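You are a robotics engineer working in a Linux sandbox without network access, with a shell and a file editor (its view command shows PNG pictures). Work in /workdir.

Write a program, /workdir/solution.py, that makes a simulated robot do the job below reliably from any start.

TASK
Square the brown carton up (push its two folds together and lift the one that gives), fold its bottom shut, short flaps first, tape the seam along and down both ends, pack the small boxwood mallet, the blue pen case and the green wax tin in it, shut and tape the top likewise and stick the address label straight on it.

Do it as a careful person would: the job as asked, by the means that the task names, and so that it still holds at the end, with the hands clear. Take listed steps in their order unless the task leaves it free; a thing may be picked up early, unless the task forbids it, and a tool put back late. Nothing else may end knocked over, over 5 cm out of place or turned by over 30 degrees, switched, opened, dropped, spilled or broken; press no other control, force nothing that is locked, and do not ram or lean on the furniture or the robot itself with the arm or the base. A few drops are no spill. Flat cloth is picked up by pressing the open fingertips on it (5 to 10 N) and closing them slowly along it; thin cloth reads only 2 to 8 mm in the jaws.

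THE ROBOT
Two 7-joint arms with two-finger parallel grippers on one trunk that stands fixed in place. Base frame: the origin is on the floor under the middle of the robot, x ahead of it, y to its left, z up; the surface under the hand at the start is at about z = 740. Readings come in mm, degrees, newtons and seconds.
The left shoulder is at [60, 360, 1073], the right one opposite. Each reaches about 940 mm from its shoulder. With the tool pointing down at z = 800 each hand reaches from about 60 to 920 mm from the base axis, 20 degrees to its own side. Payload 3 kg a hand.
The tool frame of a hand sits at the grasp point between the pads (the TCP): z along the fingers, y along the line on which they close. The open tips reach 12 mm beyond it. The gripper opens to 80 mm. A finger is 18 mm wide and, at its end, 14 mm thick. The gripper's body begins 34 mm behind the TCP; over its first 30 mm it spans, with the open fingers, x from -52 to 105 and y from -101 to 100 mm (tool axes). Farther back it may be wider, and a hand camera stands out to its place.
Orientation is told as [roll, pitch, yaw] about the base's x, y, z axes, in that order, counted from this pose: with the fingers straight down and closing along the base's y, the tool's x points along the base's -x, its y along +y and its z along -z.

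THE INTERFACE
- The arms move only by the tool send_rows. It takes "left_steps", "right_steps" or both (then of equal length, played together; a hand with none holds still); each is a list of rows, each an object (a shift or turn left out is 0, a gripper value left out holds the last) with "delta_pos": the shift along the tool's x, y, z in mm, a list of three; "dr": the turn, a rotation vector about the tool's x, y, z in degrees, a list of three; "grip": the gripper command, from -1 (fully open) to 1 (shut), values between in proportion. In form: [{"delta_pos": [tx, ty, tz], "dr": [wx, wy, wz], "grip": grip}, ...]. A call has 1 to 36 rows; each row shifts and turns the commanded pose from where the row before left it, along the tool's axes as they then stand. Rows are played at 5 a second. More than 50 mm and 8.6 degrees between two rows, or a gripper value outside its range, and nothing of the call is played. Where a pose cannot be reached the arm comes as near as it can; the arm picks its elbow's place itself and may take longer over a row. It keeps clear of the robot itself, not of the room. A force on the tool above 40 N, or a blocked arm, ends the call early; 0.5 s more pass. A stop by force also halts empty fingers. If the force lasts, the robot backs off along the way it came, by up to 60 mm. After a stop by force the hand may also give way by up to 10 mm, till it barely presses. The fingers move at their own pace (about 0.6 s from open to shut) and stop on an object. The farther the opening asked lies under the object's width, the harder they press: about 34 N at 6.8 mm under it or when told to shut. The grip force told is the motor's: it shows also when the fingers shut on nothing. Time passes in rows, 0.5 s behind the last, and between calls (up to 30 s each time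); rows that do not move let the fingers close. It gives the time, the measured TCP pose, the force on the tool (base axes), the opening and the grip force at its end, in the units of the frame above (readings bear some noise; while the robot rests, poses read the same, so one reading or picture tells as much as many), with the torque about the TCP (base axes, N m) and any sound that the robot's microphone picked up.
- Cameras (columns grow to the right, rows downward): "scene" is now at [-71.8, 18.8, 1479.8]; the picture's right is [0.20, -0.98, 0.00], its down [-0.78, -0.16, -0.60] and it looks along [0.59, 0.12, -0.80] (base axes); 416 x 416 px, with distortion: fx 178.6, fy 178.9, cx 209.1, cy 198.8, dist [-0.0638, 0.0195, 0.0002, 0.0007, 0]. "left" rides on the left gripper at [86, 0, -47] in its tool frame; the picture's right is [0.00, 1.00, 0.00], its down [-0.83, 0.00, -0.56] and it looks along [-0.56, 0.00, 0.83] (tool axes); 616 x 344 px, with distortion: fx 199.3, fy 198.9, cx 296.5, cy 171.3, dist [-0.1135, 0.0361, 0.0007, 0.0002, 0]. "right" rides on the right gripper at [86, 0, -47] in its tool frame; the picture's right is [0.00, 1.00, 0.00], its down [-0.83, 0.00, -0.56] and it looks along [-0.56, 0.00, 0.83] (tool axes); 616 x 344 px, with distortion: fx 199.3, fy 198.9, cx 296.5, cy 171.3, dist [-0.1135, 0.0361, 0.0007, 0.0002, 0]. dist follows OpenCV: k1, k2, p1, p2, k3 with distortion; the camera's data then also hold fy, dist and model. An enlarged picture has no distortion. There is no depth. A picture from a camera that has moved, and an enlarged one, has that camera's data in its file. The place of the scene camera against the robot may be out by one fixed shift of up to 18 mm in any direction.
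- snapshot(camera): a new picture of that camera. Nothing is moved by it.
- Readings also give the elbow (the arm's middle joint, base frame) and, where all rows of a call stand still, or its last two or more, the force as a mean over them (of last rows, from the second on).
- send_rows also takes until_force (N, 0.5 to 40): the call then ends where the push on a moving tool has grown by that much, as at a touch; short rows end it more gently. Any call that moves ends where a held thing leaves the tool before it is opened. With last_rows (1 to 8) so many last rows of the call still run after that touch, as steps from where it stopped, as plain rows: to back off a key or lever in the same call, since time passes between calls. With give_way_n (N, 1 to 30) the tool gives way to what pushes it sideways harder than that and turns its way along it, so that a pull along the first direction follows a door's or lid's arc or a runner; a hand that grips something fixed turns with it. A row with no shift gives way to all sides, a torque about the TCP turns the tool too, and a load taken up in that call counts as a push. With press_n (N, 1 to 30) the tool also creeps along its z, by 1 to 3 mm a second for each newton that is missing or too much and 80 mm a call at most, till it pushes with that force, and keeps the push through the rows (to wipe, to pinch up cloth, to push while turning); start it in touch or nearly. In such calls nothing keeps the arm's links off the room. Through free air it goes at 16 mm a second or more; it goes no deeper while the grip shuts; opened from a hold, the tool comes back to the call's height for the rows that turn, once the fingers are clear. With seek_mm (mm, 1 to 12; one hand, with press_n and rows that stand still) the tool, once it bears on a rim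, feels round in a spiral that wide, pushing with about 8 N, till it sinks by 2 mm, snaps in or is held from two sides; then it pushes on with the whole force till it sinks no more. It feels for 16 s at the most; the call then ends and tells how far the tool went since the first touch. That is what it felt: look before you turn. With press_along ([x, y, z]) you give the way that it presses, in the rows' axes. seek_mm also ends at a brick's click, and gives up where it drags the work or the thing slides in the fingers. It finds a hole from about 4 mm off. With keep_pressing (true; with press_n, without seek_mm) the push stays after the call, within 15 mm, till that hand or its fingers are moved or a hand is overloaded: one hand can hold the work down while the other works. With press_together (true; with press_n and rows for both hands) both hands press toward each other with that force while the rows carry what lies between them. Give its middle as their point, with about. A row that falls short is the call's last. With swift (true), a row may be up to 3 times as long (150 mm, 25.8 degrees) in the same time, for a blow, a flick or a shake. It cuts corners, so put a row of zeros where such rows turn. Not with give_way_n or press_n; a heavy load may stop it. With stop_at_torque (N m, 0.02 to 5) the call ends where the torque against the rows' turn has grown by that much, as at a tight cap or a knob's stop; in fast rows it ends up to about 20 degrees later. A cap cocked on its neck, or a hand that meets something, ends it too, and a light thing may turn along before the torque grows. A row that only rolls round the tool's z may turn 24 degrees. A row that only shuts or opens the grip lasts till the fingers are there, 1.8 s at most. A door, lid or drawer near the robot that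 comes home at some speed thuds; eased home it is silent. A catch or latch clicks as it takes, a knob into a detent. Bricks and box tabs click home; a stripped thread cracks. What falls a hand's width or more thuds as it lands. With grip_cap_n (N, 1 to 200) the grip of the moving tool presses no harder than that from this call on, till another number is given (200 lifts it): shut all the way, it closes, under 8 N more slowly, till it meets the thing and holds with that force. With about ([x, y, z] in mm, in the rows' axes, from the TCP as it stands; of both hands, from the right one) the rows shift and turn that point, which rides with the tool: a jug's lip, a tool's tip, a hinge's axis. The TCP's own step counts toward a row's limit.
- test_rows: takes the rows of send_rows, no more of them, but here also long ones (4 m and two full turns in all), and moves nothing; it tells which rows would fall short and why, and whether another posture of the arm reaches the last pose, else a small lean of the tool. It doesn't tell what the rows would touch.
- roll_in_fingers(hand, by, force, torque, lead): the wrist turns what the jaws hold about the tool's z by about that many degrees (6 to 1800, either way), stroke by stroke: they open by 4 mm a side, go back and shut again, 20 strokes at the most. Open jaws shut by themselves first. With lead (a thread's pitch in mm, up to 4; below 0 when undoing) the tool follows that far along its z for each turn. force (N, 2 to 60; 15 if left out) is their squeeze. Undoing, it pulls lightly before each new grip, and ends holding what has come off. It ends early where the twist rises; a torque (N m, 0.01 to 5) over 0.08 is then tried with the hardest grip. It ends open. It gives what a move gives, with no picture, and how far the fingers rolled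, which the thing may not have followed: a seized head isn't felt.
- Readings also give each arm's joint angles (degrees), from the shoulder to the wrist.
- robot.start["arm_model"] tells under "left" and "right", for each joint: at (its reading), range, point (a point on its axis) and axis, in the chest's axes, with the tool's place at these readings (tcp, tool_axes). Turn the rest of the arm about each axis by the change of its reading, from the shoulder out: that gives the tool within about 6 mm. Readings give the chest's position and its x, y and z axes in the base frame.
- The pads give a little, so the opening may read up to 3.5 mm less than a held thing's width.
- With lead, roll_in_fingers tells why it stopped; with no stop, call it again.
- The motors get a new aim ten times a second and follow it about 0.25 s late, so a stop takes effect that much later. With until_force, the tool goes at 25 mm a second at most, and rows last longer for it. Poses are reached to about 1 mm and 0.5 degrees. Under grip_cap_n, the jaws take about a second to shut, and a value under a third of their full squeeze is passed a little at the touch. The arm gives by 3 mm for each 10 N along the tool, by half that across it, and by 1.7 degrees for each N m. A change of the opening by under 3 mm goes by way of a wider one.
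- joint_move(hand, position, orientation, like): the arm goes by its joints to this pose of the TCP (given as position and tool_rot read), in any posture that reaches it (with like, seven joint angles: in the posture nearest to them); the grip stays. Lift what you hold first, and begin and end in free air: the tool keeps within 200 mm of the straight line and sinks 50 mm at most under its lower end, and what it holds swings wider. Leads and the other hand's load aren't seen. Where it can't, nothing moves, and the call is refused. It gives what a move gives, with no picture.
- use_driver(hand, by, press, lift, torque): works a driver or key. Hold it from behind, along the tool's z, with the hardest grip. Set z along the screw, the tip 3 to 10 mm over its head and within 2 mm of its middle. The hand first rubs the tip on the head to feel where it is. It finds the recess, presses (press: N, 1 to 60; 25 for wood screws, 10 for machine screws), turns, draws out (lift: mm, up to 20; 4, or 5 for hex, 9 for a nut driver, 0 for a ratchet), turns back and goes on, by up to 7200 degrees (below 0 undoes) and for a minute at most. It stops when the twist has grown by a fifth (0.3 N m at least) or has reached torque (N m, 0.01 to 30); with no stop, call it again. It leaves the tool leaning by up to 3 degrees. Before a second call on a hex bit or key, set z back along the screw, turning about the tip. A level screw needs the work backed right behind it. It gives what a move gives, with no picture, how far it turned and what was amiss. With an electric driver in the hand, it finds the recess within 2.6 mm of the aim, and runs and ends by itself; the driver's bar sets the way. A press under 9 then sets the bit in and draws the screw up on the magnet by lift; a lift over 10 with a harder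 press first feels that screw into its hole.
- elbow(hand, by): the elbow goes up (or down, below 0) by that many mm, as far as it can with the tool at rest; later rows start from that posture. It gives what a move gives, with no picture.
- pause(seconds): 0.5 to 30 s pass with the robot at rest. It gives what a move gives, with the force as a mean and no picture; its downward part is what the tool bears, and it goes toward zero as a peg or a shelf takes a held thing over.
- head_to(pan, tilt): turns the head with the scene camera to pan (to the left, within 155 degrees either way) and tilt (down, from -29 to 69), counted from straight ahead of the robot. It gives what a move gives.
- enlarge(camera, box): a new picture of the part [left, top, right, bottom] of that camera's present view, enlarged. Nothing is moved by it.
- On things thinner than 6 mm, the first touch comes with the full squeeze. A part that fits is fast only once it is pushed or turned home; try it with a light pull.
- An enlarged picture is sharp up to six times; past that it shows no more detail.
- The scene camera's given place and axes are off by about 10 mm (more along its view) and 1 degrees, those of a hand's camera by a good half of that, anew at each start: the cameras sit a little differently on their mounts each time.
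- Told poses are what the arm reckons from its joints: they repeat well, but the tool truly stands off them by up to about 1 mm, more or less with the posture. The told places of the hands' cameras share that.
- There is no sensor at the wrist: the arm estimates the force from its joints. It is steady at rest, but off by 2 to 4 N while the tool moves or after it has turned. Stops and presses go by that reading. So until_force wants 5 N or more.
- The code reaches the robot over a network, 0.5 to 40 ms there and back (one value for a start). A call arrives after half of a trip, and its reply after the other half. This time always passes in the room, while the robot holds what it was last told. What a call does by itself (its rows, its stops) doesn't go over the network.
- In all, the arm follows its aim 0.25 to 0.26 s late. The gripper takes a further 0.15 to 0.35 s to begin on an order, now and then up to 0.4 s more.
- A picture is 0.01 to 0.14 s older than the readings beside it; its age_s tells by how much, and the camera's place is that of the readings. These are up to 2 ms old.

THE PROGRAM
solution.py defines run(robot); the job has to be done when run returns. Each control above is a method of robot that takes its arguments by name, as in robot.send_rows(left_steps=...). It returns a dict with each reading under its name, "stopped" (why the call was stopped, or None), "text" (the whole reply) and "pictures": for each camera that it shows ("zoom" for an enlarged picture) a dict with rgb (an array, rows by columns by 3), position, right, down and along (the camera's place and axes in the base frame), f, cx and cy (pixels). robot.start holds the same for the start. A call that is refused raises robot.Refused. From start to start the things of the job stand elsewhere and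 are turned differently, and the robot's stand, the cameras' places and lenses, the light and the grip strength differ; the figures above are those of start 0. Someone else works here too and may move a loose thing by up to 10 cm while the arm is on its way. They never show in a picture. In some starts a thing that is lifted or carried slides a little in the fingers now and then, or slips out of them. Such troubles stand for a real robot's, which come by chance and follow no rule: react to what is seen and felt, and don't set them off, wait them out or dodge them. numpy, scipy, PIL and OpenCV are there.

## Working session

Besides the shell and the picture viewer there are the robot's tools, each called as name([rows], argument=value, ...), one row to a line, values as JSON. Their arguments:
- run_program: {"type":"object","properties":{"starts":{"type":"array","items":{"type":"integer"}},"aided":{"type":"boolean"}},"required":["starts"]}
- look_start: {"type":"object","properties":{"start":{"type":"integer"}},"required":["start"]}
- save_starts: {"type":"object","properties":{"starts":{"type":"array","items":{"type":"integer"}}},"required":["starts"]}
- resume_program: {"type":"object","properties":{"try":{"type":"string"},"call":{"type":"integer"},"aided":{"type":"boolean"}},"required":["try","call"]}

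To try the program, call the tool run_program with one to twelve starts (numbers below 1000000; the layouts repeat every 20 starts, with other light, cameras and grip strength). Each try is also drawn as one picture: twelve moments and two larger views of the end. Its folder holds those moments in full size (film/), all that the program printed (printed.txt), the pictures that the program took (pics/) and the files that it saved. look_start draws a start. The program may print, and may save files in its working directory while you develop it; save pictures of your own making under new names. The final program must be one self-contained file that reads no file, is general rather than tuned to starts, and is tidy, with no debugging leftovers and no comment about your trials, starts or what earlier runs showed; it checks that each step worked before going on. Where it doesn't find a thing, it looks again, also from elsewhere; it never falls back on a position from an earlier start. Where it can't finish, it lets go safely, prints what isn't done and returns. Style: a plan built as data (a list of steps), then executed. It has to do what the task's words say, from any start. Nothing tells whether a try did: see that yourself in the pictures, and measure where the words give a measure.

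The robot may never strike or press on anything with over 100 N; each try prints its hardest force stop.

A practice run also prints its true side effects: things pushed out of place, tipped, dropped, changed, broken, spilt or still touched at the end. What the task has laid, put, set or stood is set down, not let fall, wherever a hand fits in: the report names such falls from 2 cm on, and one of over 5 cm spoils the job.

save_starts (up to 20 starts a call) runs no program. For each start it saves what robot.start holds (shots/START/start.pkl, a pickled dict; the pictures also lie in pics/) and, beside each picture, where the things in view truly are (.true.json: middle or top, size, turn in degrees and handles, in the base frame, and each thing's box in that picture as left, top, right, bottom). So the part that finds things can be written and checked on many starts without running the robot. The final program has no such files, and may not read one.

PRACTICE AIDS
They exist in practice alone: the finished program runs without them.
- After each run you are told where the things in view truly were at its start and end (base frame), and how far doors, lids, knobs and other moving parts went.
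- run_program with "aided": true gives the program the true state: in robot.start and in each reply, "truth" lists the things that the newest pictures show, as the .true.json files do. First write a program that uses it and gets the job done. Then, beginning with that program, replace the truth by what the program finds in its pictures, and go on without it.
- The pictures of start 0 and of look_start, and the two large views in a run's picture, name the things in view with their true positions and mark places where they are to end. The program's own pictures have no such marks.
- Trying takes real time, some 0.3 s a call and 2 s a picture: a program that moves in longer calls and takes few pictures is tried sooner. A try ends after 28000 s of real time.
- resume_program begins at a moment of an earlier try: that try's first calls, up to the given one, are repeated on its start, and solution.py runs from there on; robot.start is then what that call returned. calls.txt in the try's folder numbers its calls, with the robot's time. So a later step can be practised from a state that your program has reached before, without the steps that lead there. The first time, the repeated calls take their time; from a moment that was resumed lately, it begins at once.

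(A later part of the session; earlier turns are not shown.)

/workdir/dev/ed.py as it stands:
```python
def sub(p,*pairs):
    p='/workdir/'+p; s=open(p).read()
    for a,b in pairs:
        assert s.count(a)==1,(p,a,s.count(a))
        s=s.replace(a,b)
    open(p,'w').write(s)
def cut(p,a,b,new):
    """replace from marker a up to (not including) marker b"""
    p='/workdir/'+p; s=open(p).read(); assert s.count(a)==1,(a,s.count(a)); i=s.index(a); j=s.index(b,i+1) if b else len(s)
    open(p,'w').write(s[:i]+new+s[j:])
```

run_program(starts=[0,1,2,3,4,5,6,7,8,9], aided=true)

```text
start 0: the program ran to its end; ended at 571 s after 279 calls; force stops 0; side effects: none; picture: runs/057_start0/film.png
truly, at the start (base frame, mm): brown carton middle [410.0, -5.0, 742.0], turned -90.0 degrees; small boxwood mallet middle [299.0, 252.0, 765.0], turned 0.0 degrees; brown carton inside top [365.0, -5.0, 828.0], turned -90.0 degrees; blue pen case middle [463.0, 255.0, 752.0], turned -88.0 degrees; green wax tin middle [385.0, 210.0, 752.0], turned -90.0 degrees; address label middle [570.0, 235.0, 815.0], turned -90.0 degrees; brown carton left wall middle [410.0, 30.0, 749.0], turned to 2.0 degrees (shut 90.0, open 0.0); brown carton left bottom flap middle [320.0, 30.0, 749.0], turned to 0.0 degrees (shut 90.0, open 0.0); brown carton left top flap middle [500.0, 30.0, 749.0], turned to 0.0 degrees (shut 90.0, open 0.0); brown carton front bottom flap middle [316.0, -5.0, 742.0], turned to 0.0 degrees (shut 90.0, open 0.0); brown carton front top flap middle [504.0, -5.0, 742.0], turned to 0.0 degrees (shut 90.0, open 0.0); brown carton back wall middle [410.0, -175.0, 752.0], turned to 178.0 degrees (shut 90.0, open 0.0); label feeder middle [596.0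, 235.0, 777.0], turned -90.0 degrees; brown carton back bottom flap middle [316.0, -175.0, 752.0], turned to 0.0 degrees (shut 90.0, open 0.0); brown carton back top flap middle [504.0, -175.0, 752.0], turned to 0.0 degrees (shut 90.0, open 0.0)
truly, at the end (base frame, mm): brown carton middle [539.0, 69.0, 792.0], turned 1.0 degrees; small boxwood mallet middle [533.0, 26.0, 780.0], turned -95.0 degrees; brown carton inside top [540.0, -17.0, 748.0], turned 1.0 degrees; blue pen case middle [556.0, -10.0, 755.0], turned 91.0 degrees; green wax tin middle [555.0, -33.0, 779.0], turned -160.0 degrees; address label middle [570.0, 235.0, 815.0], turned -90.0 degrees; brown carton left top flap middle [456.0, -18.0, 859.0], turned to 63.0 degrees (shut 90.0, open 0.0); brown carton right top flap middle [622.0, -17.0, 857.0], turned to 65.6 degrees (shut 90.0, open 0.0); brown carton back top flap middle [541.0, -137.0, 872.0], turned to -48.7 degrees (shut 90.0, open 0.0); brown carton front top flap middle [538.0, 102.0, 871.0], turned to -49.3 degrees (shut 90.0, open 0.0); brown carton left wall middle [418.0, -19.0, 792.0], turned to 89.8 degrees (shut 90.0, open 0.0); brown carton right wall middle [662.0, -16.0, 792.0], turned to 89.8 degrees (shut 90.0, open 0.0); brown carton back wall middle [541.0, -104.0, 792.0], turned to 90.2 degrees (shut 90.0, open 0.0); brown carton left bottom flap middle [461.0, -18.0, 745.0], turned to 89.7 degrees (shut 90.0, open 0.0); brown carton right bottom flap middle [618.0, -17.0, 745.0], turned to 89.7 degrees (shut 90.0, open 0.0); brown carton back bottom flap middle [540.0, -61.0, 742.0], turned to 90.0 degrees (shut 90.0, open 0.0)
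truly, parts that move: brown carton left wall turns from 90 (shut) to 0 (open) degrees: 2 at the start, 2 to 135 on the way, 89.8 at the end; brown carton left bottom flap turns from 90 (shut) to 0 (open) degrees: 0 at the start, 0 to 107.2 on the way, 89.7 at the end; brown carton left top flap turns from 90 (shut) to 0 (open) degrees: 0 at the start, 0 to 105.5 on the way, 63 at the end; brown carton front bottom flap turns from 90 (shut) to 0 (open) degrees: 0 at the start, -49.3 to 90.3 on the way, 90 at the end; brown carton front top flap turns from 90 (shut) to 0 (open) degrees: 0 at the start, -49.4 to 7.5 on the way, -49.3 at the end; brown carton back wall turns from 90 (shut) to 0 (open) degrees: 178 at the start, 45 to 178 on the way, 90.2 at the end; brown carton back bottom flap turns from 90 (shut) to 0 (open) degrees: 0 at the start, -49.8 to 90.3 on the way, 90 at the end; brown carton back top flap turns from 90 (shut) to 0 (open) degrees: 0 at the start, -48.7 to 6.8 on the way, -48.7 at the end

start 1: the program ran to its end; ended at 130 s after 92 calls; force stops 1, the hardest at 46 N; side effects: order box right is still touched; order box left is still touched; picture: runs/057_start1/film.png
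truly, at the start (base frame, mm): brown carton middle [558.0, -3.0, 742.0], turned -95.0 degrees; small boxwood mallet middle [490.0, 254.0, 765.0], turned -1.0 degrees; brown carton inside top [514.0, 1.0, 828.0], turned -95.0 degrees; blue pen case middle [696.0, 211.0, 752.0], turned -95.0 degrees; green wax tin middle [611.0, 173.0, 752.0], turned -71.0 degrees; address label middle [826.0, 132.0, 815.0], turned -80.0 degrees; brown carton back wall middle [543.0, -173.0, 752.0], turned to 178.0 degrees (shut 90.0, open 0.0); brown carton back bottom flap middle [450.0, -164.0, 752.0], turned to 0.0 degrees (shut 90.0, open 0.0); brown carton back top flap middle [637.0, -181.0, 752.0], turned to 0.0 degrees (shut 90.0, open 0.0); brown carton front bottom flap middle [465.0, 5.0, 742.0], turned to 0.0 degrees (shut 90.0, open 0.0); brown carton left wall middle [561.0, 32.0, 749.0], turned to 2.0 degrees (shut 90.0, open 0.0); brown carton left bottom flap middle [472.0, 40.0, 749.0], turned to 0.0 degrees (shut 90.0, open 0.0); brown carton front top flap middle [652.0, -12.0, 742.0], turned to 0.0 degrees (shut 90.0, open 0.0); brown carton left top flap middle [651.0, 24.0, 749.0], turned to 0.0 degrees (shut 90.0, open 0.0); blue tape gun middle [710.0, -427.0, 769.0], turned 10.0 degrees
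truly, at the end (base frame, mm): brown carton middle [549.0, -53.0, 776.0], turned -90.0 degrees; small boxwood mallet middle [491.0, 295.0, 765.0], turned 0.0 degrees; brown carton inside top [504.0, -28.0, 859.0], turned -90.0 degrees; blue pen case middle [724.0, 289.0, 752.0], turned -95.0 degrees; green wax tin middle [612.0, 272.0, 752.0], turned -72.0 degrees; brown carton left wall middle [549.0, -18.0, 773.0], turned to 2.3 degrees (shut 90.0, open 0.0); brown carton right wall middle [548.0, -249.0, 839.0], turned to 2.3 degrees (shut 90.0, open 0.0); brown carton left top flap middle [639.0, -18.0, 773.0], turned to 0.0 degrees (shut 90.0, open 0.0); brown carton left bottom flap middle [459.0, -17.0, 773.0], turned to 0.0 degrees (shut 90.0, open 0.0); brown carton right top flap middle [638.0, -249.0, 839.0], turned to 0.0 degrees (shut 90.0, open 0.0); brown carton back wall middle [548.0, -213.0, 835.0], turned to 177.7 degrees (shut 90.0, open 0.0); brown carton right bottom flap middle [458.0, -248.0, 839.0], turned to -0.0 degrees (shut 90.0, open 0.0); brown carton front top flap middle [642.0, -54.0, 776.0], turned to 0.1 degrees (shut 90.0, open 0.0); brown carton front bottom flap middle [455.0, -53.0, 776.0], turned to 0.1 degrees (shut 90.0, open 0.0); brown carton back top flap middle [642.0, -213.0, 835.0], turned to 0.0 degrees (shut 90.0, open 0.0); brown carton back bottom flap middle [454.0, -213.0, 835.0], turned to 0.0 degrees (shut 90.0, open 0.0)
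truly, parts that move: brown carton back wall turns from 90 (shut) to 0 (open) degrees: 178 at the start, 177.7 to 178 on the way, 177.7 at the end; brown carton back bottom flap turns from 90 (shut) to 0 (open) degrees: 0 at the start, 0 to 0 on the way, 0 at the end; brown carton back top flap turns from 90 (shut) to 0 (open) degrees: 0 at the start, 0 to 0 on the way, 0 at the end; brown carton front bottom flap turns from 90 (shut) to 0 (open) degrees: 0 at the start, 0 to 0.1 on the way, 0.1 at the end; brown carton left wall turns from 90 (shut) to 0 (open) degrees: 2 at the start, 2 to 2.3 on the way, 2.3 at the end; brown carton left bottom flap turns from 90 (shut) to 0 (open) degrees: 0 at the start, 0 to 0 on the way, 0 at the end; brown carton front top flap turns from 90 (shut) to 0 (open) degrees: 0 at the start, 0 to 0.1 on the way, 0.1 at the end; brown carton left top flap turns from 90 (shut) to 0 (open) degrees: 0 at the start, 0 to 0 on the way, 0 at the end

start 2: the program ran to its end; ended at 91 s after 68 calls; force stops 1, the hardest at 40 N; side effects: none; picture: runs/057_start2/film.png
truly, at the start (base frame, mm): brown carton middle [374.0, 96.0, 742.0], turned -85.0 degrees; small boxwood mallet middle [290.0, 345.0, 765.0], turned -12.0 degrees; brown carton inside top [329.0, 93.0, 828.0], turned -85.0 degrees; blue pen case middle [497.0, 493.0, 752.0], turned -22.0 degrees; green wax tin middle [430.0, 313.0, 752.0], turned -117.0 degrees; address label middle [549.0, 287.0, 815.0], turned -105.0 degrees; brown carton back top flap middle [481.0, -65.0, 752.0], turned to 0.0 degrees (shut 90.0, open 0.0); brown carton front top flap middle [467.0, 104.0, 742.0], turned to 0.0 degrees (shut 90.0, open 0.0); brown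 carton left top flap middle [460.0, 139.0, 749.0], turned to 0.0 degrees (shut 90.0, open 0.0); leaflet middle [800.0, -191.0, 873.0], turned -85.0 degrees; label feeder middle [574.0, 280.0, 777.0], turned -105.0 degrees; brown carton back wall middle [387.0, -73.0, 752.0], turned to 178.0 degrees (shut 90.0, open 0.0); brown carton left wall middle [371.0, 131.0, 749.0], turned to 2.0 degrees (shut 90.0, open 0.0)
truly, at the end (base frame, mm): brown carton middle [394.0, 85.0, 742.0], turned -80.0 degrees; small boxwood mallet middle [290.0, 345.0, 765.0], turned -12.0 degrees; brown carton inside top [350.0, 77.0, 828.0], turned -80.0 degrees; blue pen case middle [497.0, 493.0, 752.0], turned -22.0 degrees; green wax tin middle [410.0, 312.0, 752.0], turned -117.0 degrees; address label middle [549.0, 287.0, 815.0], turned -105.0 degrees; blue tape gun middle [462.0, -309.0, 769.0], turned 8.0 degrees; brown carton left wall middle [388.0, 119.0, 749.0], turned to 2.0 degrees (shut 90.0, open 0.0); brown carton back wall middle [423.0, -83.0, 752.0], turned to 178.0 degrees (shut 90.0, open 0.0); brown carton left top flap middle [476.0, 135.0, 749.0], turned to 0.0 degrees (shut 90.0, open 0.0); brown carton right bottom flap middle [341.0, -133.0, 745.0], turned to -0.0 degrees (shut 90.0, open 0.0); brown carton left bottom flap middle [299.0, 104.0, 749.0], turned to 0.0 degrees (shut 90.0, open 0.0); brown carton back top flap middle [516.0, -67.0, 752.0], turned to 0.0 degrees (shut 90.0, open 0.0); brown carton back bottom flap middle [331.0, -99.0, 752.0], turned to 0.0 degrees (shut 90.0, open 0.0); brown carton front top flap middle [486.0, 101.0, 742.0], turned to 0.1 degrees (shut 90.0, open 0.0); brown carton front bottom flap middle [302.0, 69.0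, 742.0], turned to 0.1 degrees (shut 90.0, open 0.0)
truly, parts that move: brown carton back top flap turns from 90 (shut) to 0 (open) degrees: 0 at the start, 0 to 0 on the way, 0 at the end; brown carton front top flap turns from 90 (shut) to 0 (open) degrees: 0 at the start, 0 to 0.1 on the way, 0.1 at the end; brown carton left top flap turns from 90 (shut) to 0 (open) degrees: 0 at the start, 0 to 0 on the way, 0 at the end; brown carton back wall turns from 90 (shut) to 0 (open) degrees: 178 at the start, 178 to 178 on the way, 178 at the end; brown carton left wall turns from 90 (shut) to 0 (open) degrees: 2 at the start, 2 to 2 on the way, 2 at the end; brown carton back bottom flap turns from 90 (shut) to 0 (open) degrees: 0 at the start, 0 to 0 on the way, 0 at the end; brown carton left bottom flap turns from 90 (shut) to 0 (open) degrees: 0 at the start, 0 to 0 on the way, 0 at the end; brown carton front bottom flap turns from 90 (shut) to 0 (open) degrees: 0 at the start, 0 to 0.1 on the way, 0.1 at the end

start 3: the program ran to its end; ended at 40 s after 35 calls; force stops 0; side effects: order wax is still touched; picture: runs/057_start3/film.png
truly, at the start (base frame, mm): brown carton middle [399.0, 3.0, 742.0], turned -65.0 degrees; small boxwood mallet middle [374.0, 316.0, 765.0], turned 25.0 degrees; brown carton inside top [359.0, -16.0, 828.0], turned -65.0 degrees; blue pen case middle [525.0, 264.0, 752.0], turned 113.0 degrees; green wax tin middle [652.0, 94.0, 752.0], turned -110.0 degrees; address label middle [645.0, 288.0, 815.0], turned -107.0 degrees; label feeder middle [670.0, 280.0, 777.0], turned -107.0 degrees; brown carton left wall middle [385.0, 35.0, 749.0], turned to 2.0 degrees (shut 90.0, open 0.0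); brown carton back wall middle [470.0, -151.0, 752.0], turned to 178.0 degrees (shut 90.0, open 0.0); brown carton left bottom flap middle [303.0, -2.0, 749.0], turned to 0.0 degrees (shut 90.0, open 0.0); brown carton front bottom flap middle [314.0, -36.0, 742.0], turned to 0.0 degrees (shut 90.0, open 0.0); brown carton back bottom flap middle [384.0, -190.0, 752.0], turned to 0.0 degrees (shut 90.0, open 0.0); brown carton left top flap middle [466.0, 72.0, 749.0], turned to 0.0 degrees (shut 90.0, open 0.0); brown carton front top flap middle [484.0, 42.0, 742.0], turned to 0.0 degrees (shut 90.0, open 0.0); brown carton back top flap middle [555.0, -112.0, 752.0], turned to 0.0 degrees (shut 90.0, open 0.0)
truly, at the end (base frame, mm): small boxwood mallet middle [374.0, 316.0, 765.0], turned 25.0 degrees; brown carton inside top [359.0, -16.0, 828.0], turned -65.0 degrees; blue pen case middle [525.0, 264.0, 752.0], turned 113.0 degrees; green wax tin middle [841.0, 193.0, 804.0], turned -110.0 degrees; address label middle [645.0, 288.0, 815.0], turned -107.0 degrees; label feeder middle [670.0, 280.0, 777.0], turned -107.0 degrees; blue tape gun middle [554.0, -400.0, 769.0], turned 20.0 degrees; brown carton front top flap middle [484.0, 42.0, 742.0], turned to 0.0 degrees (shut 90.0, open 0.0); brown carton left top flap middle [466.0, 72.0, 749.0], turned to 0.0 degrees (shut 90.0, open 0.0); brown carton back bottom flap middle [384.0, -190.0, 752.0], turned to 0.0 degrees (shut 90.0, open 0.0); brown carton back wall middle [470.0, -151.0, 752.0], turned to 178.0 degrees (shut 90.0, open 0.0); brown carton back top flap middle [555.0, -112.0, 752.0], turned to 0.0 degrees (shut 90.0, open 0.0); leaflet middle [865.0, -251.0, 873.0], turned -88.0 degrees
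truly, parts that move: brown carton left wall turns from 90 (shut) to 0 (open) degrees: 2 at the start, 2 to 2 on the way, 2 at the end; brown carton back wall turns from 90 (shut) to 0 (open) degrees: 178 at the start, 178 to 178 on the way, 178 at the end; brown carton left bottom flap turns from 90 (shut) to 0 (open) degrees: 0 at the start, 0 to 0 on the way, 0 at the end; brown carton front bottom flap turns from 90 (shut) to 0 (open) degrees: 0 at the start, 0 to 0 on the way, 0 at the end; brown carton back bottom flap turns from 90 (shut) to 0 (open) degrees: 0 at the start, 0 to 0 on the way, 0 at the end; brown carton left top flap turns from 90 (shut) to 0 (open) degrees: 0 at the start, 0 to 0 on the way, 0 at the end; brown carton front top flap turns from 90 (shut) to 0 (open) degrees: 0 at the start, 0 to 0 on the way, 0 at the end; brown carton back top flap turns from 90 (shut) to 0 (open) degrees: 0 at the start, 0 to 0 on the way, 0 at the end

start 4: the program ran to its end; ended at 92 s after 66 calls; force stops 1, the hardest at 43 N; side effects: none; picture: runs/057_start4/film.png
truly, at the start (base frame, mm): small boxwood mallet middle [491.0, 283.0, 765.0], turned -1.0 degrees; brown carton inside top [580.0, -44.0, 828.0], turned -84.0 degrees; blue pen case middle [682.0, 275.0, 752.0], turned -80.0 degrees; green wax tin middle [583.0, 259.0, 752.0], turned 130.0 degrees; address label middle [775.0, 293.0, 815.0], turned -102.0 degrees; brown carton left bottom flap middle [531.0, -14.0, 749.0], turned to 0.0 degrees (shut 90.0, open 0.0); brown carton front bottom flap middle [531.0, -50.0, 742.0], turned to 0.0 degrees (shut 90.0, open 0.0); brown carton left wall middle [620.0, -5.0, 749.0], turned to 2.0 degrees (shut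 90.0, open 0.0); brown carton back bottom flap middle [549.0, -219.0, 752.0], turned to 0.0 degrees (shut 90.0, open 0.0); brown carton back wall middle [642.0, -209.0, 752.0], turned to 178.0 degrees (shut 90.0, open 0.0); brown carton left top flap middle [710.0, 5.0, 749.0], turned to 0.0 degrees (shut 90.0, open 0.0); brown carton back top flap middle [735.0, -199.0, 752.0], turned to 0.0 degrees (shut 90.0, open 0.0); label feeder middle [801.0, 287.0, 777.0], turned -102.0 degrees
truly, at the end (base frame, mm): brown carton middle [549.0, -10.0, 751.0], turned -90.0 degrees; small boxwood mallet middle [491.0, 283.0, 765.0], turned -1.0 degrees; brown carton inside top [504.0, -15.0, 838.0], turned -90.0 degrees; blue pen case middle [642.0, 387.0, 752.0], turned -65.0 degrees; green wax tin middle [583.0, 259.0, 752.0], turned 130.0 degrees; address label middle [775.0, 293.0, 815.0], turned -102.0 degrees; brown carton left wall middle [549.0, 24.0, 760.0], turned to 2.0 degrees (shut 90.0, open 0.0); brown carton left top flap middle [639.0, 24.0, 760.0], turned to 0.3 degrees (shut 90.0, open 0.0); brown carton left bottom flap middle [459.0, 25.0, 760.0], turned to 0.3 degrees (shut 90.0, open 0.0); brown carton right wall middle [548.0, -216.0, 743.0], turned to 2.0 degrees (shut 90.0, open 0.0); brown carton back wall middle [548.0, -181.0, 752.0], turned to 178.0 degrees (shut 90.0, open 0.0); brown carton front top flap middle [642.0, -11.0, 751.0], turned to -0.2 degrees (shut 90.0, open 0.0); brown carton front bottom flap middle [455.0, -10.0, 751.0], turned to -0.2 degrees (shut 90.0, open 0.0); brown carton right top flap middle [638.0, -216.0, 743.0], turned to -0.3 degrees (shut 90.0, open 0.0); brown carton right bottom flap middle [458.0, -215.0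, 743.0], turned to -0.3 degrees (shut 90.0, open 0.0); brown carton back top flap middle [642.0, -181.0, 752.0], turned to 0.6 degrees (shut 90.0, open 0.0)
truly, parts that move: brown carton left bottom flap turns from 90 (shut) to 0 (open) degrees: 0 at the start, 0 to 0.3 on the way, 0.3 at the end; brown carton front bottom flap turns from 90 (shut) to 0 (open) degrees: 0 at the start, -0.2 to 0.1 on the way, -0.2 at the end; brown carton left wall turns from 90 (shut) to 0 (open) degrees: 2 at the start, 2 to 2.2 on the way, 2 at the end; brown carton back bottom flap turns from 90 (shut) to 0 (open) degrees: 0 at the start, 0 to 0.7 on the way, 0.7 at the end; brown carton back wall turns from 90 (shut) to 0 (open) degrees: 178 at the start, 177.9 to 178 on the way, 178 at the end; brown carton left top flap turns from 90 (shut) to 0 (open) degrees: 0 at the start, 0 to 0.3 on the way, 0.3 at the end; brown carton back top flap turns from 90 (shut) to 0 (open) degrees: 0 at the start, 0 to 0.7 on the way, 0.6 at the end; brown carton right bottom flap turns from 90 (shut) to 0 (open) degrees: -0 at the start, -0.3 to -0 on the way, -0.3 at the end

start 5: the program ran to its end; ended at 93 s after 67 calls; force stops 1, the hardest at 40 N; side effects: order box right is still touched; order box left is still touched; picture: runs/057_start5/film.png
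truly, at the start (base frame, mm): brown carton middle [561.0, -48.0, 742.0], turned -106.0 degrees; small boxwood mallet middle [375.0, 287.0, 765.0], turned 3.0 degrees; brown carton inside top [519.0, -35.0, 828.0], turned -106.0 degrees; blue pen case middle [613.0, 202.0, 752.0], turned 44.0 degrees; green wax tin middle [481.0, 262.0, 752.0], turned 55.0 degrees; address label middle [742.0, 199.0, 815.0], turned -77.0 degrees; brown carton front bottom flap middle [471.0, -21.0, 742.0], turned to 0.0 degrees (shut 90.0, open 0.0); brown carton left bottom flap middle [485.0, 11.0, 749.0], turned to 0.0 degrees (shut 90.0, open 0.0); brown carton back bottom flap middle [423.0, -184.0, 752.0], turned to 0.0 degrees (shut 90.0, open 0.0); label feeder middle [767.0, 204.0, 777.0], turned -77.0 degrees; brown carton left wall middle [571.0, -14.0, 749.0], turned to 2.0 degrees (shut 90.0, open 0.0); brown carton back wall middle [513.0, -211.0, 752.0], turned to 178.0 degrees (shut 90.0, open 0.0); brown carton left top flap middle [658.0, -39.0, 749.0], turned to 0.0 degrees (shut 90.0, open 0.0); brown carton front top flap middle [651.0, -74.0, 742.0], turned to 0.0 degrees (shut 90.0, open 0.0); brown carton back top flap middle [603.0, -237.0, 752.0], turned to 0.0 degrees (shut 90.0, open 0.0)
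truly, at the end (base frame, mm): brown carton middle [470.0, 6.0, 771.0], turned -90.0 degrees; small boxwood mallet middle [375.0, 287.0, 765.0], turned 3.0 degrees; brown carton inside top [425.0, 26.0, 855.0], turned -90.0 degrees; blue pen case middle [617.0, 286.0, 752.0], turned 13.0 degrees; green wax tin middle [481.0, 262.0, 752.0], turned 55.0 degrees; address label middle [742.0, 199.0, 815.0], turned -77.0 degrees; brown carton left wall middle [470.0, 41.0, 769.0], turned to 2.2 degrees (shut 90.0, open 0.0); brown carton right wall middle [471.0, -193.0, 823.0], turned to 2.2 degrees (shut 90.0, open 0.0); brown carton left top flap middle [560.0, 42.0, 769.0], turned to 0.0 degrees (shut 90.0, open 0.0); brown carton right top flap middle [561.0, -192.0, 823.0], turned to -0.0 degrees (shut 90.0, open 0.0); brown carton left bottom flap middle [380.0, 41.0, 769.0], turned to 0.0 degrees (shut 90.0, open 0.0); brown carton back wall middle [471.0, -157.0, 821.0], turned to 177.8 degrees (shut 90.0, open 0.0); brown carton right bottom flap middle [381.0, -193.0, 823.0], turned to -0.0 degrees (shut 90.0, open 0.0); brown carton front top flap middle [564.0, 6.0, 771.0], turned to 0.1 degrees (shut 90.0, open 0.0); brown carton front bottom flap middle [376.0, 5.0, 771.0], turned to 0.1 degrees (shut 90.0, open 0.0); brown carton back top flap middle [565.0, -156.0, 821.0], turned to 0.0 degrees (shut 90.0, open 0.0)
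truly, parts that move: brown carton front bottom flap turns from 90 (shut) to 0 (open) degrees: 0 at the start, 0 to 0.1 on the way, 0.1 at the end; brown carton left bottom flap turns from 90 (shut) to 0 (open) degrees: 0 at the start, 0 to 0 on the way, 0 at the end; brown carton back bottom flap turns from 90 (shut) to 0 (open) degrees: 0 at the start, 0 to 0 on the way, 0 at the end; brown carton left wall turns from 90 (shut) to 0 (open) degrees: 2 at the start, 2 to 2.2 on the way, 2.2 at the end; brown carton back wall turns from 90 (shut) to 0 (open) degrees: 178 at the start, 177.8 to 178 on the way, 177.8 at the end; brown carton left top flap turns from 90 (shut) to 0 (open) degrees: 0 at the start, 0 to 0 on the way, 0 at the end; brown carton front top flap turns from 90 (shut) to 0 (open) degrees: 0 at the start, 0 to 0.1 on the way, 0.1 at the end; brown carton back top flap turns from 90 (shut) to 0 (open) degrees: 0 at the start, 0 to 0 on the way, 0 at the end

start 6: the program ran to its end; ended at 216 s after 109 calls; force stops 0; side effects: none; picture: runs/057_start6/film.png
truly, at the start (base frame, mm): brown carton middle [533.0, -31.0, 742.0], turned -25.0 degrees; small boxwood mallet middle [385.0, 246.0, 765.0], turned 5.0 degrees; brown carton inside top [514.0, -72.0, 828.0], turned -25.0 degrees; blue pen case middle [628.0, 242.0, 752.0], turned -80.0 degrees; green wax tin middle [520.0, 198.0, 752.0], turned -81.0 degrees; address label middle [738.0, 172.0, 815.0], turned -108.0 degrees; brown carton left top flap middle [539.0, 65.0, 749.0], turned to 0.0 degrees (shut 90.0, open 0.0); brown carton front top flap middle [573.0, 54.0, 742.0], turned to 0.0 degrees (shut 90.0, open 0.0); label feeder middle [763.0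, 164.0, 777.0], turned -108.0 degrees; brown carton left bottom flap middle [463.0, -98.0, 749.0], turned to 0.0 degrees (shut 90.0, open 0.0); brown carton front bottom flap middle [493.0, -116.0, 742.0], turned to 0.0 degrees (shut 90.0, open 0.0); brown carton back bottom flap middle [647.0, -188.0, 752.0], turned to 0.0 degrees (shut 90.0, open 0.0); brown carton left wall middle [501.0, -16.0, 749.0], turned to 2.0 degrees (shut 90.0, open 0.0); brown carton back wall middle [687.0, -103.0, 752.0], turned to 178.0 degrees (shut 90.0, open 0.0); brown carton back top flap middle [727.0, -18.0, 752.0], turned to 0.0 degrees (shut 90.0, open 0.0); blue tape gun middle [611.0, -395.0, 769.0], turned 7.0 degrees
truly, at the end (base frame, mm): brown carton middle [541.0, 74.0, 876.0], turned -172.0 degrees; small boxwood mallet middle [385.0, 246.0, 765.0], turned 5.0 degrees; brown carton inside top [553.0, -11.0, 921.0], turned -172.0 degrees; blue pen case middle [640.0, 284.0, 752.0], turned -80.0 degrees; green wax tin middle [539.0, 238.0, 752.0], turned -81.0 degrees; address label middle [738.0, 172.0, 815.0], turned -108.0 degrees; brown carton right bottom flap middle [427.0, -29.0, 966.0], turned to -0.0 degrees (shut 90.0, open 0.0); brown carton left bottom flap middle [669.0, 5.0, 966.0], turned to 0.0 degrees (shut 90.0, open 0.0); brown carton right wall middle [427.0, -29.0, 876.0], turned to 86.7 degrees (shut 90.0, open 0.0); brown carton left wall middle [669.0, 5.0, 876.0], turned to 86.7 degrees (shut 90.0, open 0.0); brown carton back bottom flap middle [560.0, -131.0, 955.0], turned to -49.6 degrees (shut 90.0, open 0.0); brown carton front bottom flap middle [536.0, 107.0, 955.0], turned to -50.5 degrees (shut 90.0, open 0.0); brown carton back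 wall middle [555.0, -99.0, 876.0], turned to 93.3 degrees (shut 90.0, open 0.0); brown carton right top flap middle [427.0, -29.0, 787.0], turned to -0.0 degrees (shut 90.0, open 0.0); brown carton left top flap middle [669.0, 5.0, 787.0], turned to 0.3 degrees (shut 90.0, open 0.0); brown carton back top flap middle [555.0, -99.0, 783.0], turned to 0.1 degrees (shut 90.0, open 0.0)
truly, parts that move: brown carton left top flap turns from 90 (shut) to 0 (open) degrees: 0 at the start, 0 to 0.3 on the way, 0.3 at the end; brown carton front top flap turns from 90 (shut) to 0 (open) degrees: 0 at the start, 0 to 2 on the way, 1.3 at the end; brown carton left bottom flap turns from 90 (shut) to 0 (open) degrees: 0 at the start, 0 to 0 on the way, 0 at the end; brown carton front bottom flap turns from 90 (shut) to 0 (open) degrees: 0 at the start, -50.5 to 0.1 on the way, -50.5 at the end; brown carton back bottom flap turns from 90 (shut) to 0 (open) degrees: 0 at the start, -49.6 to 0.4 on the way, -49.6 at the end; brown carton left wall turns from 90 (shut) to 0 (open) degrees: 2 at the start, 2 to 135 on the way, 86.7 at the end; brown carton back wall turns from 90 (shut) to 0 (open) degrees: 178 at the start, 45 to 178 on the way, 93.3 at the end; brown carton back top flap turns from 90 (shut) to 0 (open) degrees: 0 at the start, 0 to 0.1 on the way, 0.1 at the end

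start 7: the program ran to its end; ended at 83 s after 63 calls; force stops 0; side effects: none; picture: runs/057_start7/film.png
truly, at the start (base frame, mm): brown carton middle [377.0, 20.0, 742.0], turned -73.0 degrees; small boxwood mallet middle [348.0, 286.0, 765.0], turned 3.0 degrees; brown carton inside top [335.0, 7.0, 828.0], turned -73.0 degrees; blue pen case middle [566.0, 340.0, 752.0], turned -82.0 degrees; green wax tin middle [541.0, 202.0, 752.0], turned 66.0 degrees; address label middle [682.0, 224.0, 815.0], turned -101.0 degrees; brown carton back wall middle [426.0, -142.0, 752.0], turned to 178.0 degrees (shut 90.0, open 0.0); brown carton back top flap middle [516.0, -115.0, 752.0], turned to 0.0 degrees (shut 90.0, open 0.0); brown carton back bottom flap middle [337.0, -169.0, 752.0], turned to 0.0 degrees (shut 90.0, open 0.0); brown carton left wall middle [367.0, 54.0, 749.0], turned to 2.0 degrees (shut 90.0, open 0.0); brown carton front top flap middle [467.0, 48.0, 742.0], turned to 0.0 degrees (shut 90.0, open 0.0); brown carton front bottom flap middle [287.0, -7.0, 742.0], turned to 0.0 degrees (shut 90.0, open 0.0); brown carton left top flap middle [453.0, 80.0, 749.0], turned to 0.0 degrees (shut 90.0, open 0.0); brown carton left bottom flap middle [281.0, 28.0, 749.0], turned to 0.0 degrees (shut 90.0, open 0.0); blue tape gun middle [512.0, -326.0, 769.0], turned 17.0 degrees; label feeder middle [707.0, 219.0, 777.0], turned -101.0 degrees
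truly, at the end (base frame, mm): small boxwood mallet middle [348.0, 286.0, 765.0], turned 3.0 degrees; brown carton inside top [396.0, 25.0, 828.0], turned -110.0 degrees; blue pen case middle [566.0, 340.0, 752.0], turned -82.0 degrees; green wax tin middle [500.0, 262.0, 752.0], turned 66.0 degrees; brown carton left wall middle [449.0, 43.0, 749.0], turned to 2.0 degrees (shut 90.0, open 0.0); brown carton right wall middle [369.0, -183.0, 745.0], turned to 2.0 degrees (shut 90.0, open 0.0); brown carton left bottom flap middle [365.0, 73.0, 749.0], turned to 0.0 degrees (shut 90.0, open 0.0); brown carton left top flap middle [534.0, 13.0, 749.0], turned to 0.0 degrees (shut 90.0, open 0.0); brown carton back wall middle [380.0, -150.0, 752.0], turned to 178.0 degrees (shut 90.0, open 0.0); brown carton right top flap middle [453.0, -213.0, 745.0], turned to -0.0 degrees (shut 90.0, open 0.0); brown carton right bottom flap middle [284.0, -153.0, 745.0], turned to 0.0 degrees (shut 90.0, open 0.0); brown carton front bottom flap middle [349.0, 42.0, 742.0], turned to 0.1 degrees (shut 90.0, open 0.0); brown carton back top flap middle [469.0, -181.0, 752.0], turned to 0.0 degrees (shut 90.0, open 0.0); brown carton front top flap middle [526.0, -21.0, 742.0], turned to 0.1 degrees (shut 90.0, open 0.0); brown carton back bottom flap middle [292.0, -118.0, 752.0], turned to 0.0 degrees (shut 90.0, open 0.0); blue tape gun middle [512.0, -326.0, 769.0], turned 17.0 degrees
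truly, parts that move: brown carton back wall turns from 90 (shut) to 0 (open) degrees: 178 at the start, 178 to 178 on the way, 178 at the end; brown carton back top flap turns from 90 (shut) to 0 (open) degrees: 0 at the start, 0 to 0 on the way, 0 at the end; brown carton back bottom flap turns from 90 (shut) to 0 (open) degrees: 0 at the start, 0 to 0 on the way, 0 at the end; brown carton left wall turns from 90 (shut) to 0 (open) degrees: 2 at the start, 2 to 2 on the way, 2 at the end; brown carton front top flap turns from 90 (shut) to 0 (open) degrees: 0 at the start, 0 to 0.1 on the way, 0.1 at the end; brown carton front bottom flap turns from 90 (shut) to 0 (open) degrees: 0 at the start, 0 to 0.1 on the way, 0.1 at the end; brown carton left top flap turns from 90 (shut) to 0 (open) degrees: 0 at the start, 0 to 0 on the way, 0 at the end; brown carton left bottom flap turns from 90 (shut) to 0 (open) degrees: 0 at the start, 0 to 0 on the way, 0 at the end

start 8: the program ran to its end; ended at 430 s after 200 calls; force stops 0; side effects: none; picture: runs/057_start8/film.png
truly, at the start (base frame, mm): small boxwood mallet middle [289.0, 274.0, 765.0], turned -11.0 degrees; brown carton inside top [406.0, 73.0, 828.0], turned -114.0 degrees; blue pen case middle [469.0, 288.0, 752.0], turned -85.0 degrees; green wax tin middle [395.0, 316.0, 752.0], turned 95.0 degrees; address label middle [612.0, 317.0, 815.0], turned -120.0 degrees; brown carton back wall middle [378.0, -100.0, 752.0], turned to 178.0 degrees (shut 90.0, open 0.0); brown carton back top flap middle [464.0, -138.0, 752.0], turned to 0.0 degrees (shut 90.0, open 0.0); brown carton back bottom flap middle [292.0, -62.0, 752.0], turned to 0.0 degrees (shut 90.0,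 open 0.0); brown carton left wall middle [461.0, 87.0, 749.0], turned to 2.0 degrees (shut 90.0, open 0.0); brown carton front top flap middle [533.0, 17.0, 742.0], turned to 0.0 degrees (shut 90.0, open 0.0); brown carton front bottom flap middle [361.0, 93.0, 742.0], turned to 0.0 degrees (shut 90.0, open 0.0); brown carton left top flap middle [543.0, 51.0, 749.0], turned to 0.0 degrees (shut 90.0, open 0.0); brown carton left bottom flap middle [379.0, 124.0, 749.0], turned to 0.0 degrees (shut 90.0, open 0.0); label feeder middle [635.0, 304.0, 777.0], turned -120.0 degrees
truly, at the end (base frame, mm): brown carton middle [471.0, 148.0, 792.0], turned 0.0 degrees; small boxwood mallet middle [289.0, 274.0, 765.0], turned -11.0 degrees; brown carton inside top [471.0, 61.0, 748.0], turned 0.0 degrees; blue pen case middle [483.0, 369.0, 752.0], turned -70.0 degrees; green wax tin middle [395.0, 316.0, 752.0], turned 95.0 degrees; address label middle [612.0, 317.0, 815.0], turned -120.0 degrees; brown carton front top flap middle [470.0, 181.0, 871.0], turned to -50.0 degrees (shut 90.0, open 0.0); label feeder middle [635.0, 304.0, 777.0], turned -120.0 degrees; blue tape gun middle [423.0, -346.0, 769.0], turned 25.0 degrees; brown carton back top flap middle [473.0, -59.0, 871.0], turned to -49.2 degrees (shut 90.0, open 0.0); brown carton left top flap middle [350.0, 60.0, 882.0], turned to 0.0 degrees (shut 90.0, open 0.0); brown carton right top flap middle [593.0, 61.0, 882.0], turned to -0.0 degrees (shut 90.0, open 0.0); brown carton front bottom flap middle [471.0, 104.0, 742.0], turned to 90.1 degrees (shut 90.0, open 0.0); leaflet middle [725.0, -233.0, 873.0], turned -96.0 degrees; brown carton left wall middle [350.0, 60.0, 792.0], turned to 89.6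 degrees (shut 90.0, open 0.0)
truly, parts that move: brown carton back wall turns from 90 (shut) to 0 (open) degrees: 178 at the start, 45 to 178 on the way, 90.4 at the end; brown carton back top flap turns from 90 (shut) to 0 (open) degrees: 0 at the start, -49.2 to 7 on the way, -49.2 at the end; brown carton back bottom flap turns from 90 (shut) to 0 (open) degrees: 0 at the start, -49.8 to 90.3 on the way, 90 at the end; brown carton left wall turns from 90 (shut) to 0 (open) degrees: 2 at the start, 2 to 135 on the way, 89.6 at the end; brown carton front top flap turns from 90 (shut) to 0 (open) degrees: 0 at the start, -50 to 7.6 on the way, -50 at the end; brown carton front bottom flap turns from 90 (shut) to 0 (open) degrees: 0 at the start, -50.4 to 90.3 on the way, 90.1 at the end; brown carton left top flap turns from 90 (shut) to 0 (open) degrees: 0 at the start, 0 to 0 on the way, 0 at the end; brown carton left bottom flap turns from 90 (shut) to 0 (open) degrees: 0 at the start, 0 to 105.8 on the way, 89.9 at the end

start 9: the program ran to its end; ended at 117 s after 81 calls; force stops 1, the hardest at 47 N; side effects: none; picture: runs/057_start9/film.png
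truly, at the start (base frame, mm): brown carton middle [556.0, -30.0, 742.0], turned -75.0 degrees; small boxwood mallet middle [493.0, 267.0, 765.0], turned 9.0 degrees; brown carton inside top [513.0, -42.0, 828.0], turned -75.0 degrees; blue pen case middle [651.0, 303.0, 752.0], turned -86.0 degrees; green wax tin middle [608.0, 169.0, 752.0], turned 84.0 degrees; address label middle [751.0, 279.0, 815.0], turned -61.0 degrees; brown carton left bottom flap middle [460.0, -20.0, 749.0], turned to 0.0 degrees (shut 90.0, open 0.0); brown carton front bottom flap middle [465.0, -55.0, 742.0], turned to 0.0 degrees (shut 90.0, open 0.0); brown carton left wall middle [547.0, 4.0, 749.0], turned to 2.0 degrees (shut 90.0, open 0.0); brown carton back bottom flap middle [510.0, -219.0, 752.0], turned to 0.0 degrees (shut 90.0, open 0.0); brown carton back wall middle [600.0, -194.0, 752.0], turned to 178.0 degrees (shut 90.0, open 0.0); brown carton left top flap middle [633.0, 27.0, 749.0], turned to 0.0 degrees (shut 90.0, open 0.0); brown carton front top flap middle [646.0, -6.0, 742.0], turned to 0.0 degrees (shut 90.0, open 0.0); brown carton back top flap middle [691.0, -170.0, 752.0], turned to 0.0 degrees (shut 90.0, open 0.0)
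truly, at the end (base frame, mm): brown carton middle [550.0, -30.0, 743.0], turned -91.0 degrees; small boxwood mallet middle [493.0, 267.0, 765.0], turned 9.0 degrees; brown carton inside top [505.0, -30.0, 830.0], turned -91.0 degrees; blue pen case middle [626.0, 399.0, 752.0], turned -71.0 degrees; green wax tin middle [588.0, 270.0, 752.0], turned 84.0 degrees; address label middle [751.0, 279.0, 815.0], turned -61.0 degrees; brown carton left wall middle [550.0, 5.0, 750.0], turned to 2.0 degrees (shut 90.0, open 0.0); brown carton left top flap middle [640.0, 4.0, 750.0], turned to 0.2 degrees (shut 90.0, open 0.0); brown carton left bottom flap middle [460.0, 6.0, 750.0], turned to 0.2 degrees (shut 90.0, open 0.0); brown carton right wall middle [547.0, -235.0, 744.0], turned to 2.0 degrees (shut 90.0, open 0.0); brown carton front top flap middle [644.0, -31.0, 743.0], turned to 0.1 degrees (shut 90.0, open 0.0); brown carton front bottom flap middle [456.0, -29.0, 743.0], turned to -0.1 degrees (shut 90.0, open 0.0); brown carton back wall middle [548.0, -200.0, 751.0], turned to 178.0 degrees (shut 90.0, open 0.0); brown carton right top flap middle [637.0, -236.0, 744.0], turned to -0.0 degrees (shut 90.0, open 0.0); brown carton right bottom flap middle [457.0, -234.0, 744.0], turned to -0.0 degrees (shut 90.0, open 0.0); brown carton back top flap middle [642.0, -201.0, 751.0], turned to 0.4 degrees (shut 90.0, open 0.0)
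truly, parts that move: brown carton left bottom flap turns from 90 (shut) to 0 (open) degrees: 0 at the start, 0 to 0.2 on the way, 0.2 at the end; brown carton front bottom flap turns from 90 (shut) to 0 (open) degrees: 0 at the start, -0.1 to 0.1 on the way, -0.1 at the end; brown carton left wall turns from 90 (shut) to 0 (open) degrees: 2 at the start, 2 to 2.1 on the way, 2 at the end; brown carton back bottom flap turns from 90 (shut) to 0 (open) degrees: 0 at the start, 0 to 0.4 on the way, 0.4 at the end; brown carton back wall turns from 90 (shut) to 0 (open) degrees: 178 at the start, 177.9 to 178 on the way, 178 at the end; brown carton left top flap turns from 90 (shut) to 0 (open) degrees: 0 at the start, 0 to 0.2 on the way, 0.2 at the end; brown carton front top flap turns from 90 (shut) to 0 (open) degrees: 0 at the start, 0 to 0.1 on the way, 0.1 at the end; brown carton back top flap turns from 90 (shut) to 0 (open) degrees: 0 at the start, 0 to 0.4 on the way, 0.4 at the end
```

```bash
cd /workdir; dev/sum 057
```

```text
0: 279 hover t571 l[455,-19,1106] F[-3,3,4] g59 r[627,-16,1120] F[-1,0,-1] g60
0: FAIL fold the short top flaps Failed('the left hand fell 102 mm short') ['fold_shorts:1418', 'park:666', 'hover:732']
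1: 92 overbend t130 l[551,72,752] F[1,5,-2] g60 r[551,-338,875] F[2,-2,0] g60 C[549,-53,776]y-90t17 stopped in row 6 (right hand): the force on the tool passed its limit at 46 N (the readings are from after the stop); the commanded p
1: FAIL square the carton up Failed('stopped in row 6 (right hand): the force on the tool passed its limit at 46 N (the readings are from after the stop); the commanded pose is now the measured one') ['square_up:1403', 'overbend:980'
2: 68 open_flat t91 l[371,217,753] F[1,2,2] g60 r[447,-214,753] F[-4,-8,0] g60 stopped in row 4 (left hand): the force on the tool passed its limit at 40 N (the readings are from after the stop); the commanded pose is now the measure
2: FAIL square the carton up Failed('stopped in row 4 (left hand): the force on the tool passed its limit at 40 N (the readings are from after the stop); the commanded pose is now the measured one') ['square_up:1401', 'open_flat:973'
3: 35 set_down t40 l[841,194,810] F[0,0,-1] g54
3: FAIL make room Failed('the left hand fell 49 mm short') ['make_room:1382', 'make_ready:1373', 'carry:1086', 'set_down:1078']
4: 66 overbend t92 l[551,119,753] F[0,0,2] g60 r[551,-289,869] F[0,-1,3] g60 C[549,-10,753]y-90t3 bb:1 bt:1 stopped in row 5 (right hand): the force on the tool passed its limit at 43 N (the readings are from after the stop); the com
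4: FAIL square the carton up Failed('stopped in row 5 (right hand): the force on the tool passed its limit at 43 N (the readings are from after the stop); the commanded pose is now the measured one') ['square_up:1403', 'overbend:980'
5: 67 open_flat t93 l[472,132,753] F[0,1,-2] g60 r[473,-284,852] F[-2,-2,-3] g60 C[470,6,771]y-90t14 stopped in row 3 (left hand): the force on the tool passed its limit at 40 N (the readings are from after the stop); the commanded p
5: FAIL square the carton up Failed('stopped in row 3 (left hand): the force on the tool passed its limit at 40 N (the readings are from after the stop); the commanded pose is now the measured one') ['square_up:1401', 'open_flat:975'
6: 109 hover t216 l[394,-29,1050] F[-1,-1,0] g60 r[694,-2,1055] F[-2,-3,1] g60
6: FAIL fold the short bottom flaps Failed('the right hand fell 10 mm short') ['fold_shorts:1417', 'fold_short_flaps:750', 'hover:732']
7: 63 open_flat t84 l[483,140,794] F[3,2,4] g60 r[337,-279,810] F[0,-2,1] g60 q[93,-3,-85,174,-27,8,-36]
7: FAIL square the carton up Failed('the left hand fell 21 mm short') ['square_up:1401', 'open_flat:970']
8: 200 hover t430 l[448,434,1020] F[-1,-1,-2] g66 q[28,-37,-46,156,-16,44,-209] stopped in row 5 (left hand): the arm was blocked (forearm on something outside); the commanded pose is now the measured one
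8: FAIL pack the pen case Failed('stopped in row 5 (left hand): the arm was blocked (forearm on something outside); the commanded pose is now the measured one') ['pack:1443', 'take:1069', 'come_to:1063', 'hover:732']
9: 81 overbend t117 l[552,100,754] F[1,2,0] g60 r[551,-305,875] F[1,3,2] g60 C[550,-30,743]y-91t1 stopped in row 6 (right hand): the force on the tool passed its limit at 47 N (the readings are from after the stop); the commanded pos
9: FAIL square the carton up Failed('stopped in row 6 (right hand): the force on the tool passed its limit at 47 N (the readings are from after the stop); the commanded pose is now the measured one') ['square_up:1403', 'overbend:980'
```

```bash
cd /workdir
dev/sum 057 'open_flat|seen flat' | cut -c1-135 | grep -v ',77[345]\]' | awk '{k=$1; if($2=="seen"){s[k]=$0} else {if(s[k]){print s[k]; s[k]=""}; print}}' | sed 's/open_flat t[0-9]* //; s/ g[56][0-9]//g; s/seen flat carton//; s/moved [^ ]*//'
```

```text
0:  (447,-71,19) 0.91  err [-0.8,-0.4,0.1]
0: 70 l[375,140,754] F[1,-2,-2] r[520,-281,755] F[-1,0,1]
0: 71 l[378,131,754] F[-6,20,5] r[517,-274,755] F[7,-22,0] C[420,9,742]y-71t0
0: 72 l[377,134,755] F[1,1,-4] r[507,-242,852] F[0,-4,0] C[420,10,743]y-71t0 lw:37
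0: 73 l[470,66,755] F[1,2,-4] r[470,-331,852] F[-1,-4,0] C[471,-65,742]y-90t0
1:  (551,-159,-10) 0.93  err [3.2,-0.7,0.9]
1: 86 l[590,60,772] F[1,2,0] r[511,-378,772] F[2,2,0]
1: 88 l[590,60,753] F[0,2,0] r[511,-379,753] F[1,2,-1]
1: 89 l[589,52,752] F[2,18,2] r[513,-369,752] F[-1,-17,3] C[564,-75,742]y-101t0
1: 90 l[591,63,752] F[4,22,-3] r[518,-345,850] F[-2,-22,4] C[566,-61,770]y-100t14
1: 91 l[552,66,753] F[3,23,-1] r[550,-349,851] F[2,-19,4] C[549,-60,771]y-91t14
2:  (409,1,10) 0.94  err [0.1,-0.4,-0.0]
2: 67 l[371,221,752] F[0,1,3] r[448,-218,752] F[-4,-6,2]
2: 68 l[371,217,753] F[1,2,2] r[447,-214,753] F[-4,-8,0] stopped in row 4 (left hand): the force on the tool pass
2: FAIL square the carton up Failed('stopped in row 4 (left hand): the force on the tool passed its limit at 40 N (the readings are fro
4:  (558,-102,0) 0.93  err [1.8,-1.0,0.1]
4: 62 l[557,120,753] F[-1,1,4] r[558,-324,753] F[0,-2,4]
4: 63 l[558,112,753] F[-2,18,6] r[559,-316,753] F[-1,-20,4] C[556,-17,742]y-90t0
4: 64 l[558,123,753] F[-2,22,2] r[559,-292,852] F[0,-26,7] C[556,-3,771]y-90t14
4: 65 l[551,116,753] F[-1,23,2] r[551,-299,852] F[0,-22,6] C[549,-10,771]y-90t14
5:  (471,-92,0) 0.89  err [2.0,-1.2,0.1]
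5: 64 l[470,131,753] F[0,-1,-1] r[471,-315,753] F[-2,-1,-3]
5: 65 l[471,122,753] F[-2,21,3] r[470,-305,753] F[-2,-24,-2] C[469,-7,742]y-90t0
5: 66 l[470,133,753] F[-1,22,-2] r[472,-282,852] F[-3,-30,3] C[468,7,771]y-90t14
5: 67 l[472,132,753] F[0,1,-2] r[473,-284,852] F[-2,-2,-3] C[470,6,771]y-90t14 stopped in row 3 (left hand): the 
5: FAIL square the carton up Failed('stopped in row 3 (left hand): the force on the tool passed its limit at 40 N (the readings are fro
6:  (492,-130,-19) 0.97  err [-0.7,0.4,0.1]
6: 76 l[562,81,752] F[1,-2,-3] r[420,-340,754] F[0,-2,2]
6: 77 l[560,74,752] F[5,17,-2] r[424,-330,754] F[-7,-24,4] C[521,-48,742]y-109t0
6: 78 l[560,75,752] F[1,2,-6] r[434,-301,851] F[-1,-5,1] C[520,-49,742]y-109t0 lw:37
6: 79 l[488,77,752] F[1,0,-4] r[489,-320,852] F[0,-5,3] C[490,-53,742]y-91t0
7:  (410,-70,-19) 0.95  err [0.8,0.6,0.8]
7: 63 l[483,140,794] F[3,2,4] r[337,-279,810] F[0,-2,1] q[93,-3,-85,174,-27,8,-36]
7: FAIL square the carton up Failed('the left hand fell 21 mm short') ['square_up:1401', 'open_flat:970']
8:  (401,29,-20) 0.92  err [0.2,-0.5,-0.1]
8: 66 l[478,238,753] F[0,0,0] r[324,-180,753] F[-1,-4,0]
8: 67 l[475,229,754] F[7,21,1] r[327,-171,753] F[-7,-24,5]
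8: 68 l[476,231,754] F[3,4,-2] r[339,-142,850] F[-4,-7,1] C[430,110,743]y-110t0 lw:36
8: 69 l[401,104,754] F[-1,4,-1] r[400,-291,850] F[-1,-7,0] C[399,-25,742]y-90t0 lw:37
9:  (553,-129,-9) 0.99  err [2.4,-0.4,1.0]
9: 77 l[588,90,754] F[2,2,1] r[518,-348,753] F[-1,3,4]
9: 78 l[588,83,754] F[4,21,3] r[520,-339,754] F[-4,-18,3] C[566,-44,742]y-100t0
9: 79 l[590,94,754] F[4,23,-2] r[524,-316,852] F[-2,-23,7] C[568,-31,771]y-100t14
9: 80 l[552,95,754] F[2,25,2] r[551,-319,854] F[0,-22,7] C[551,-30,771]y-91t14
```

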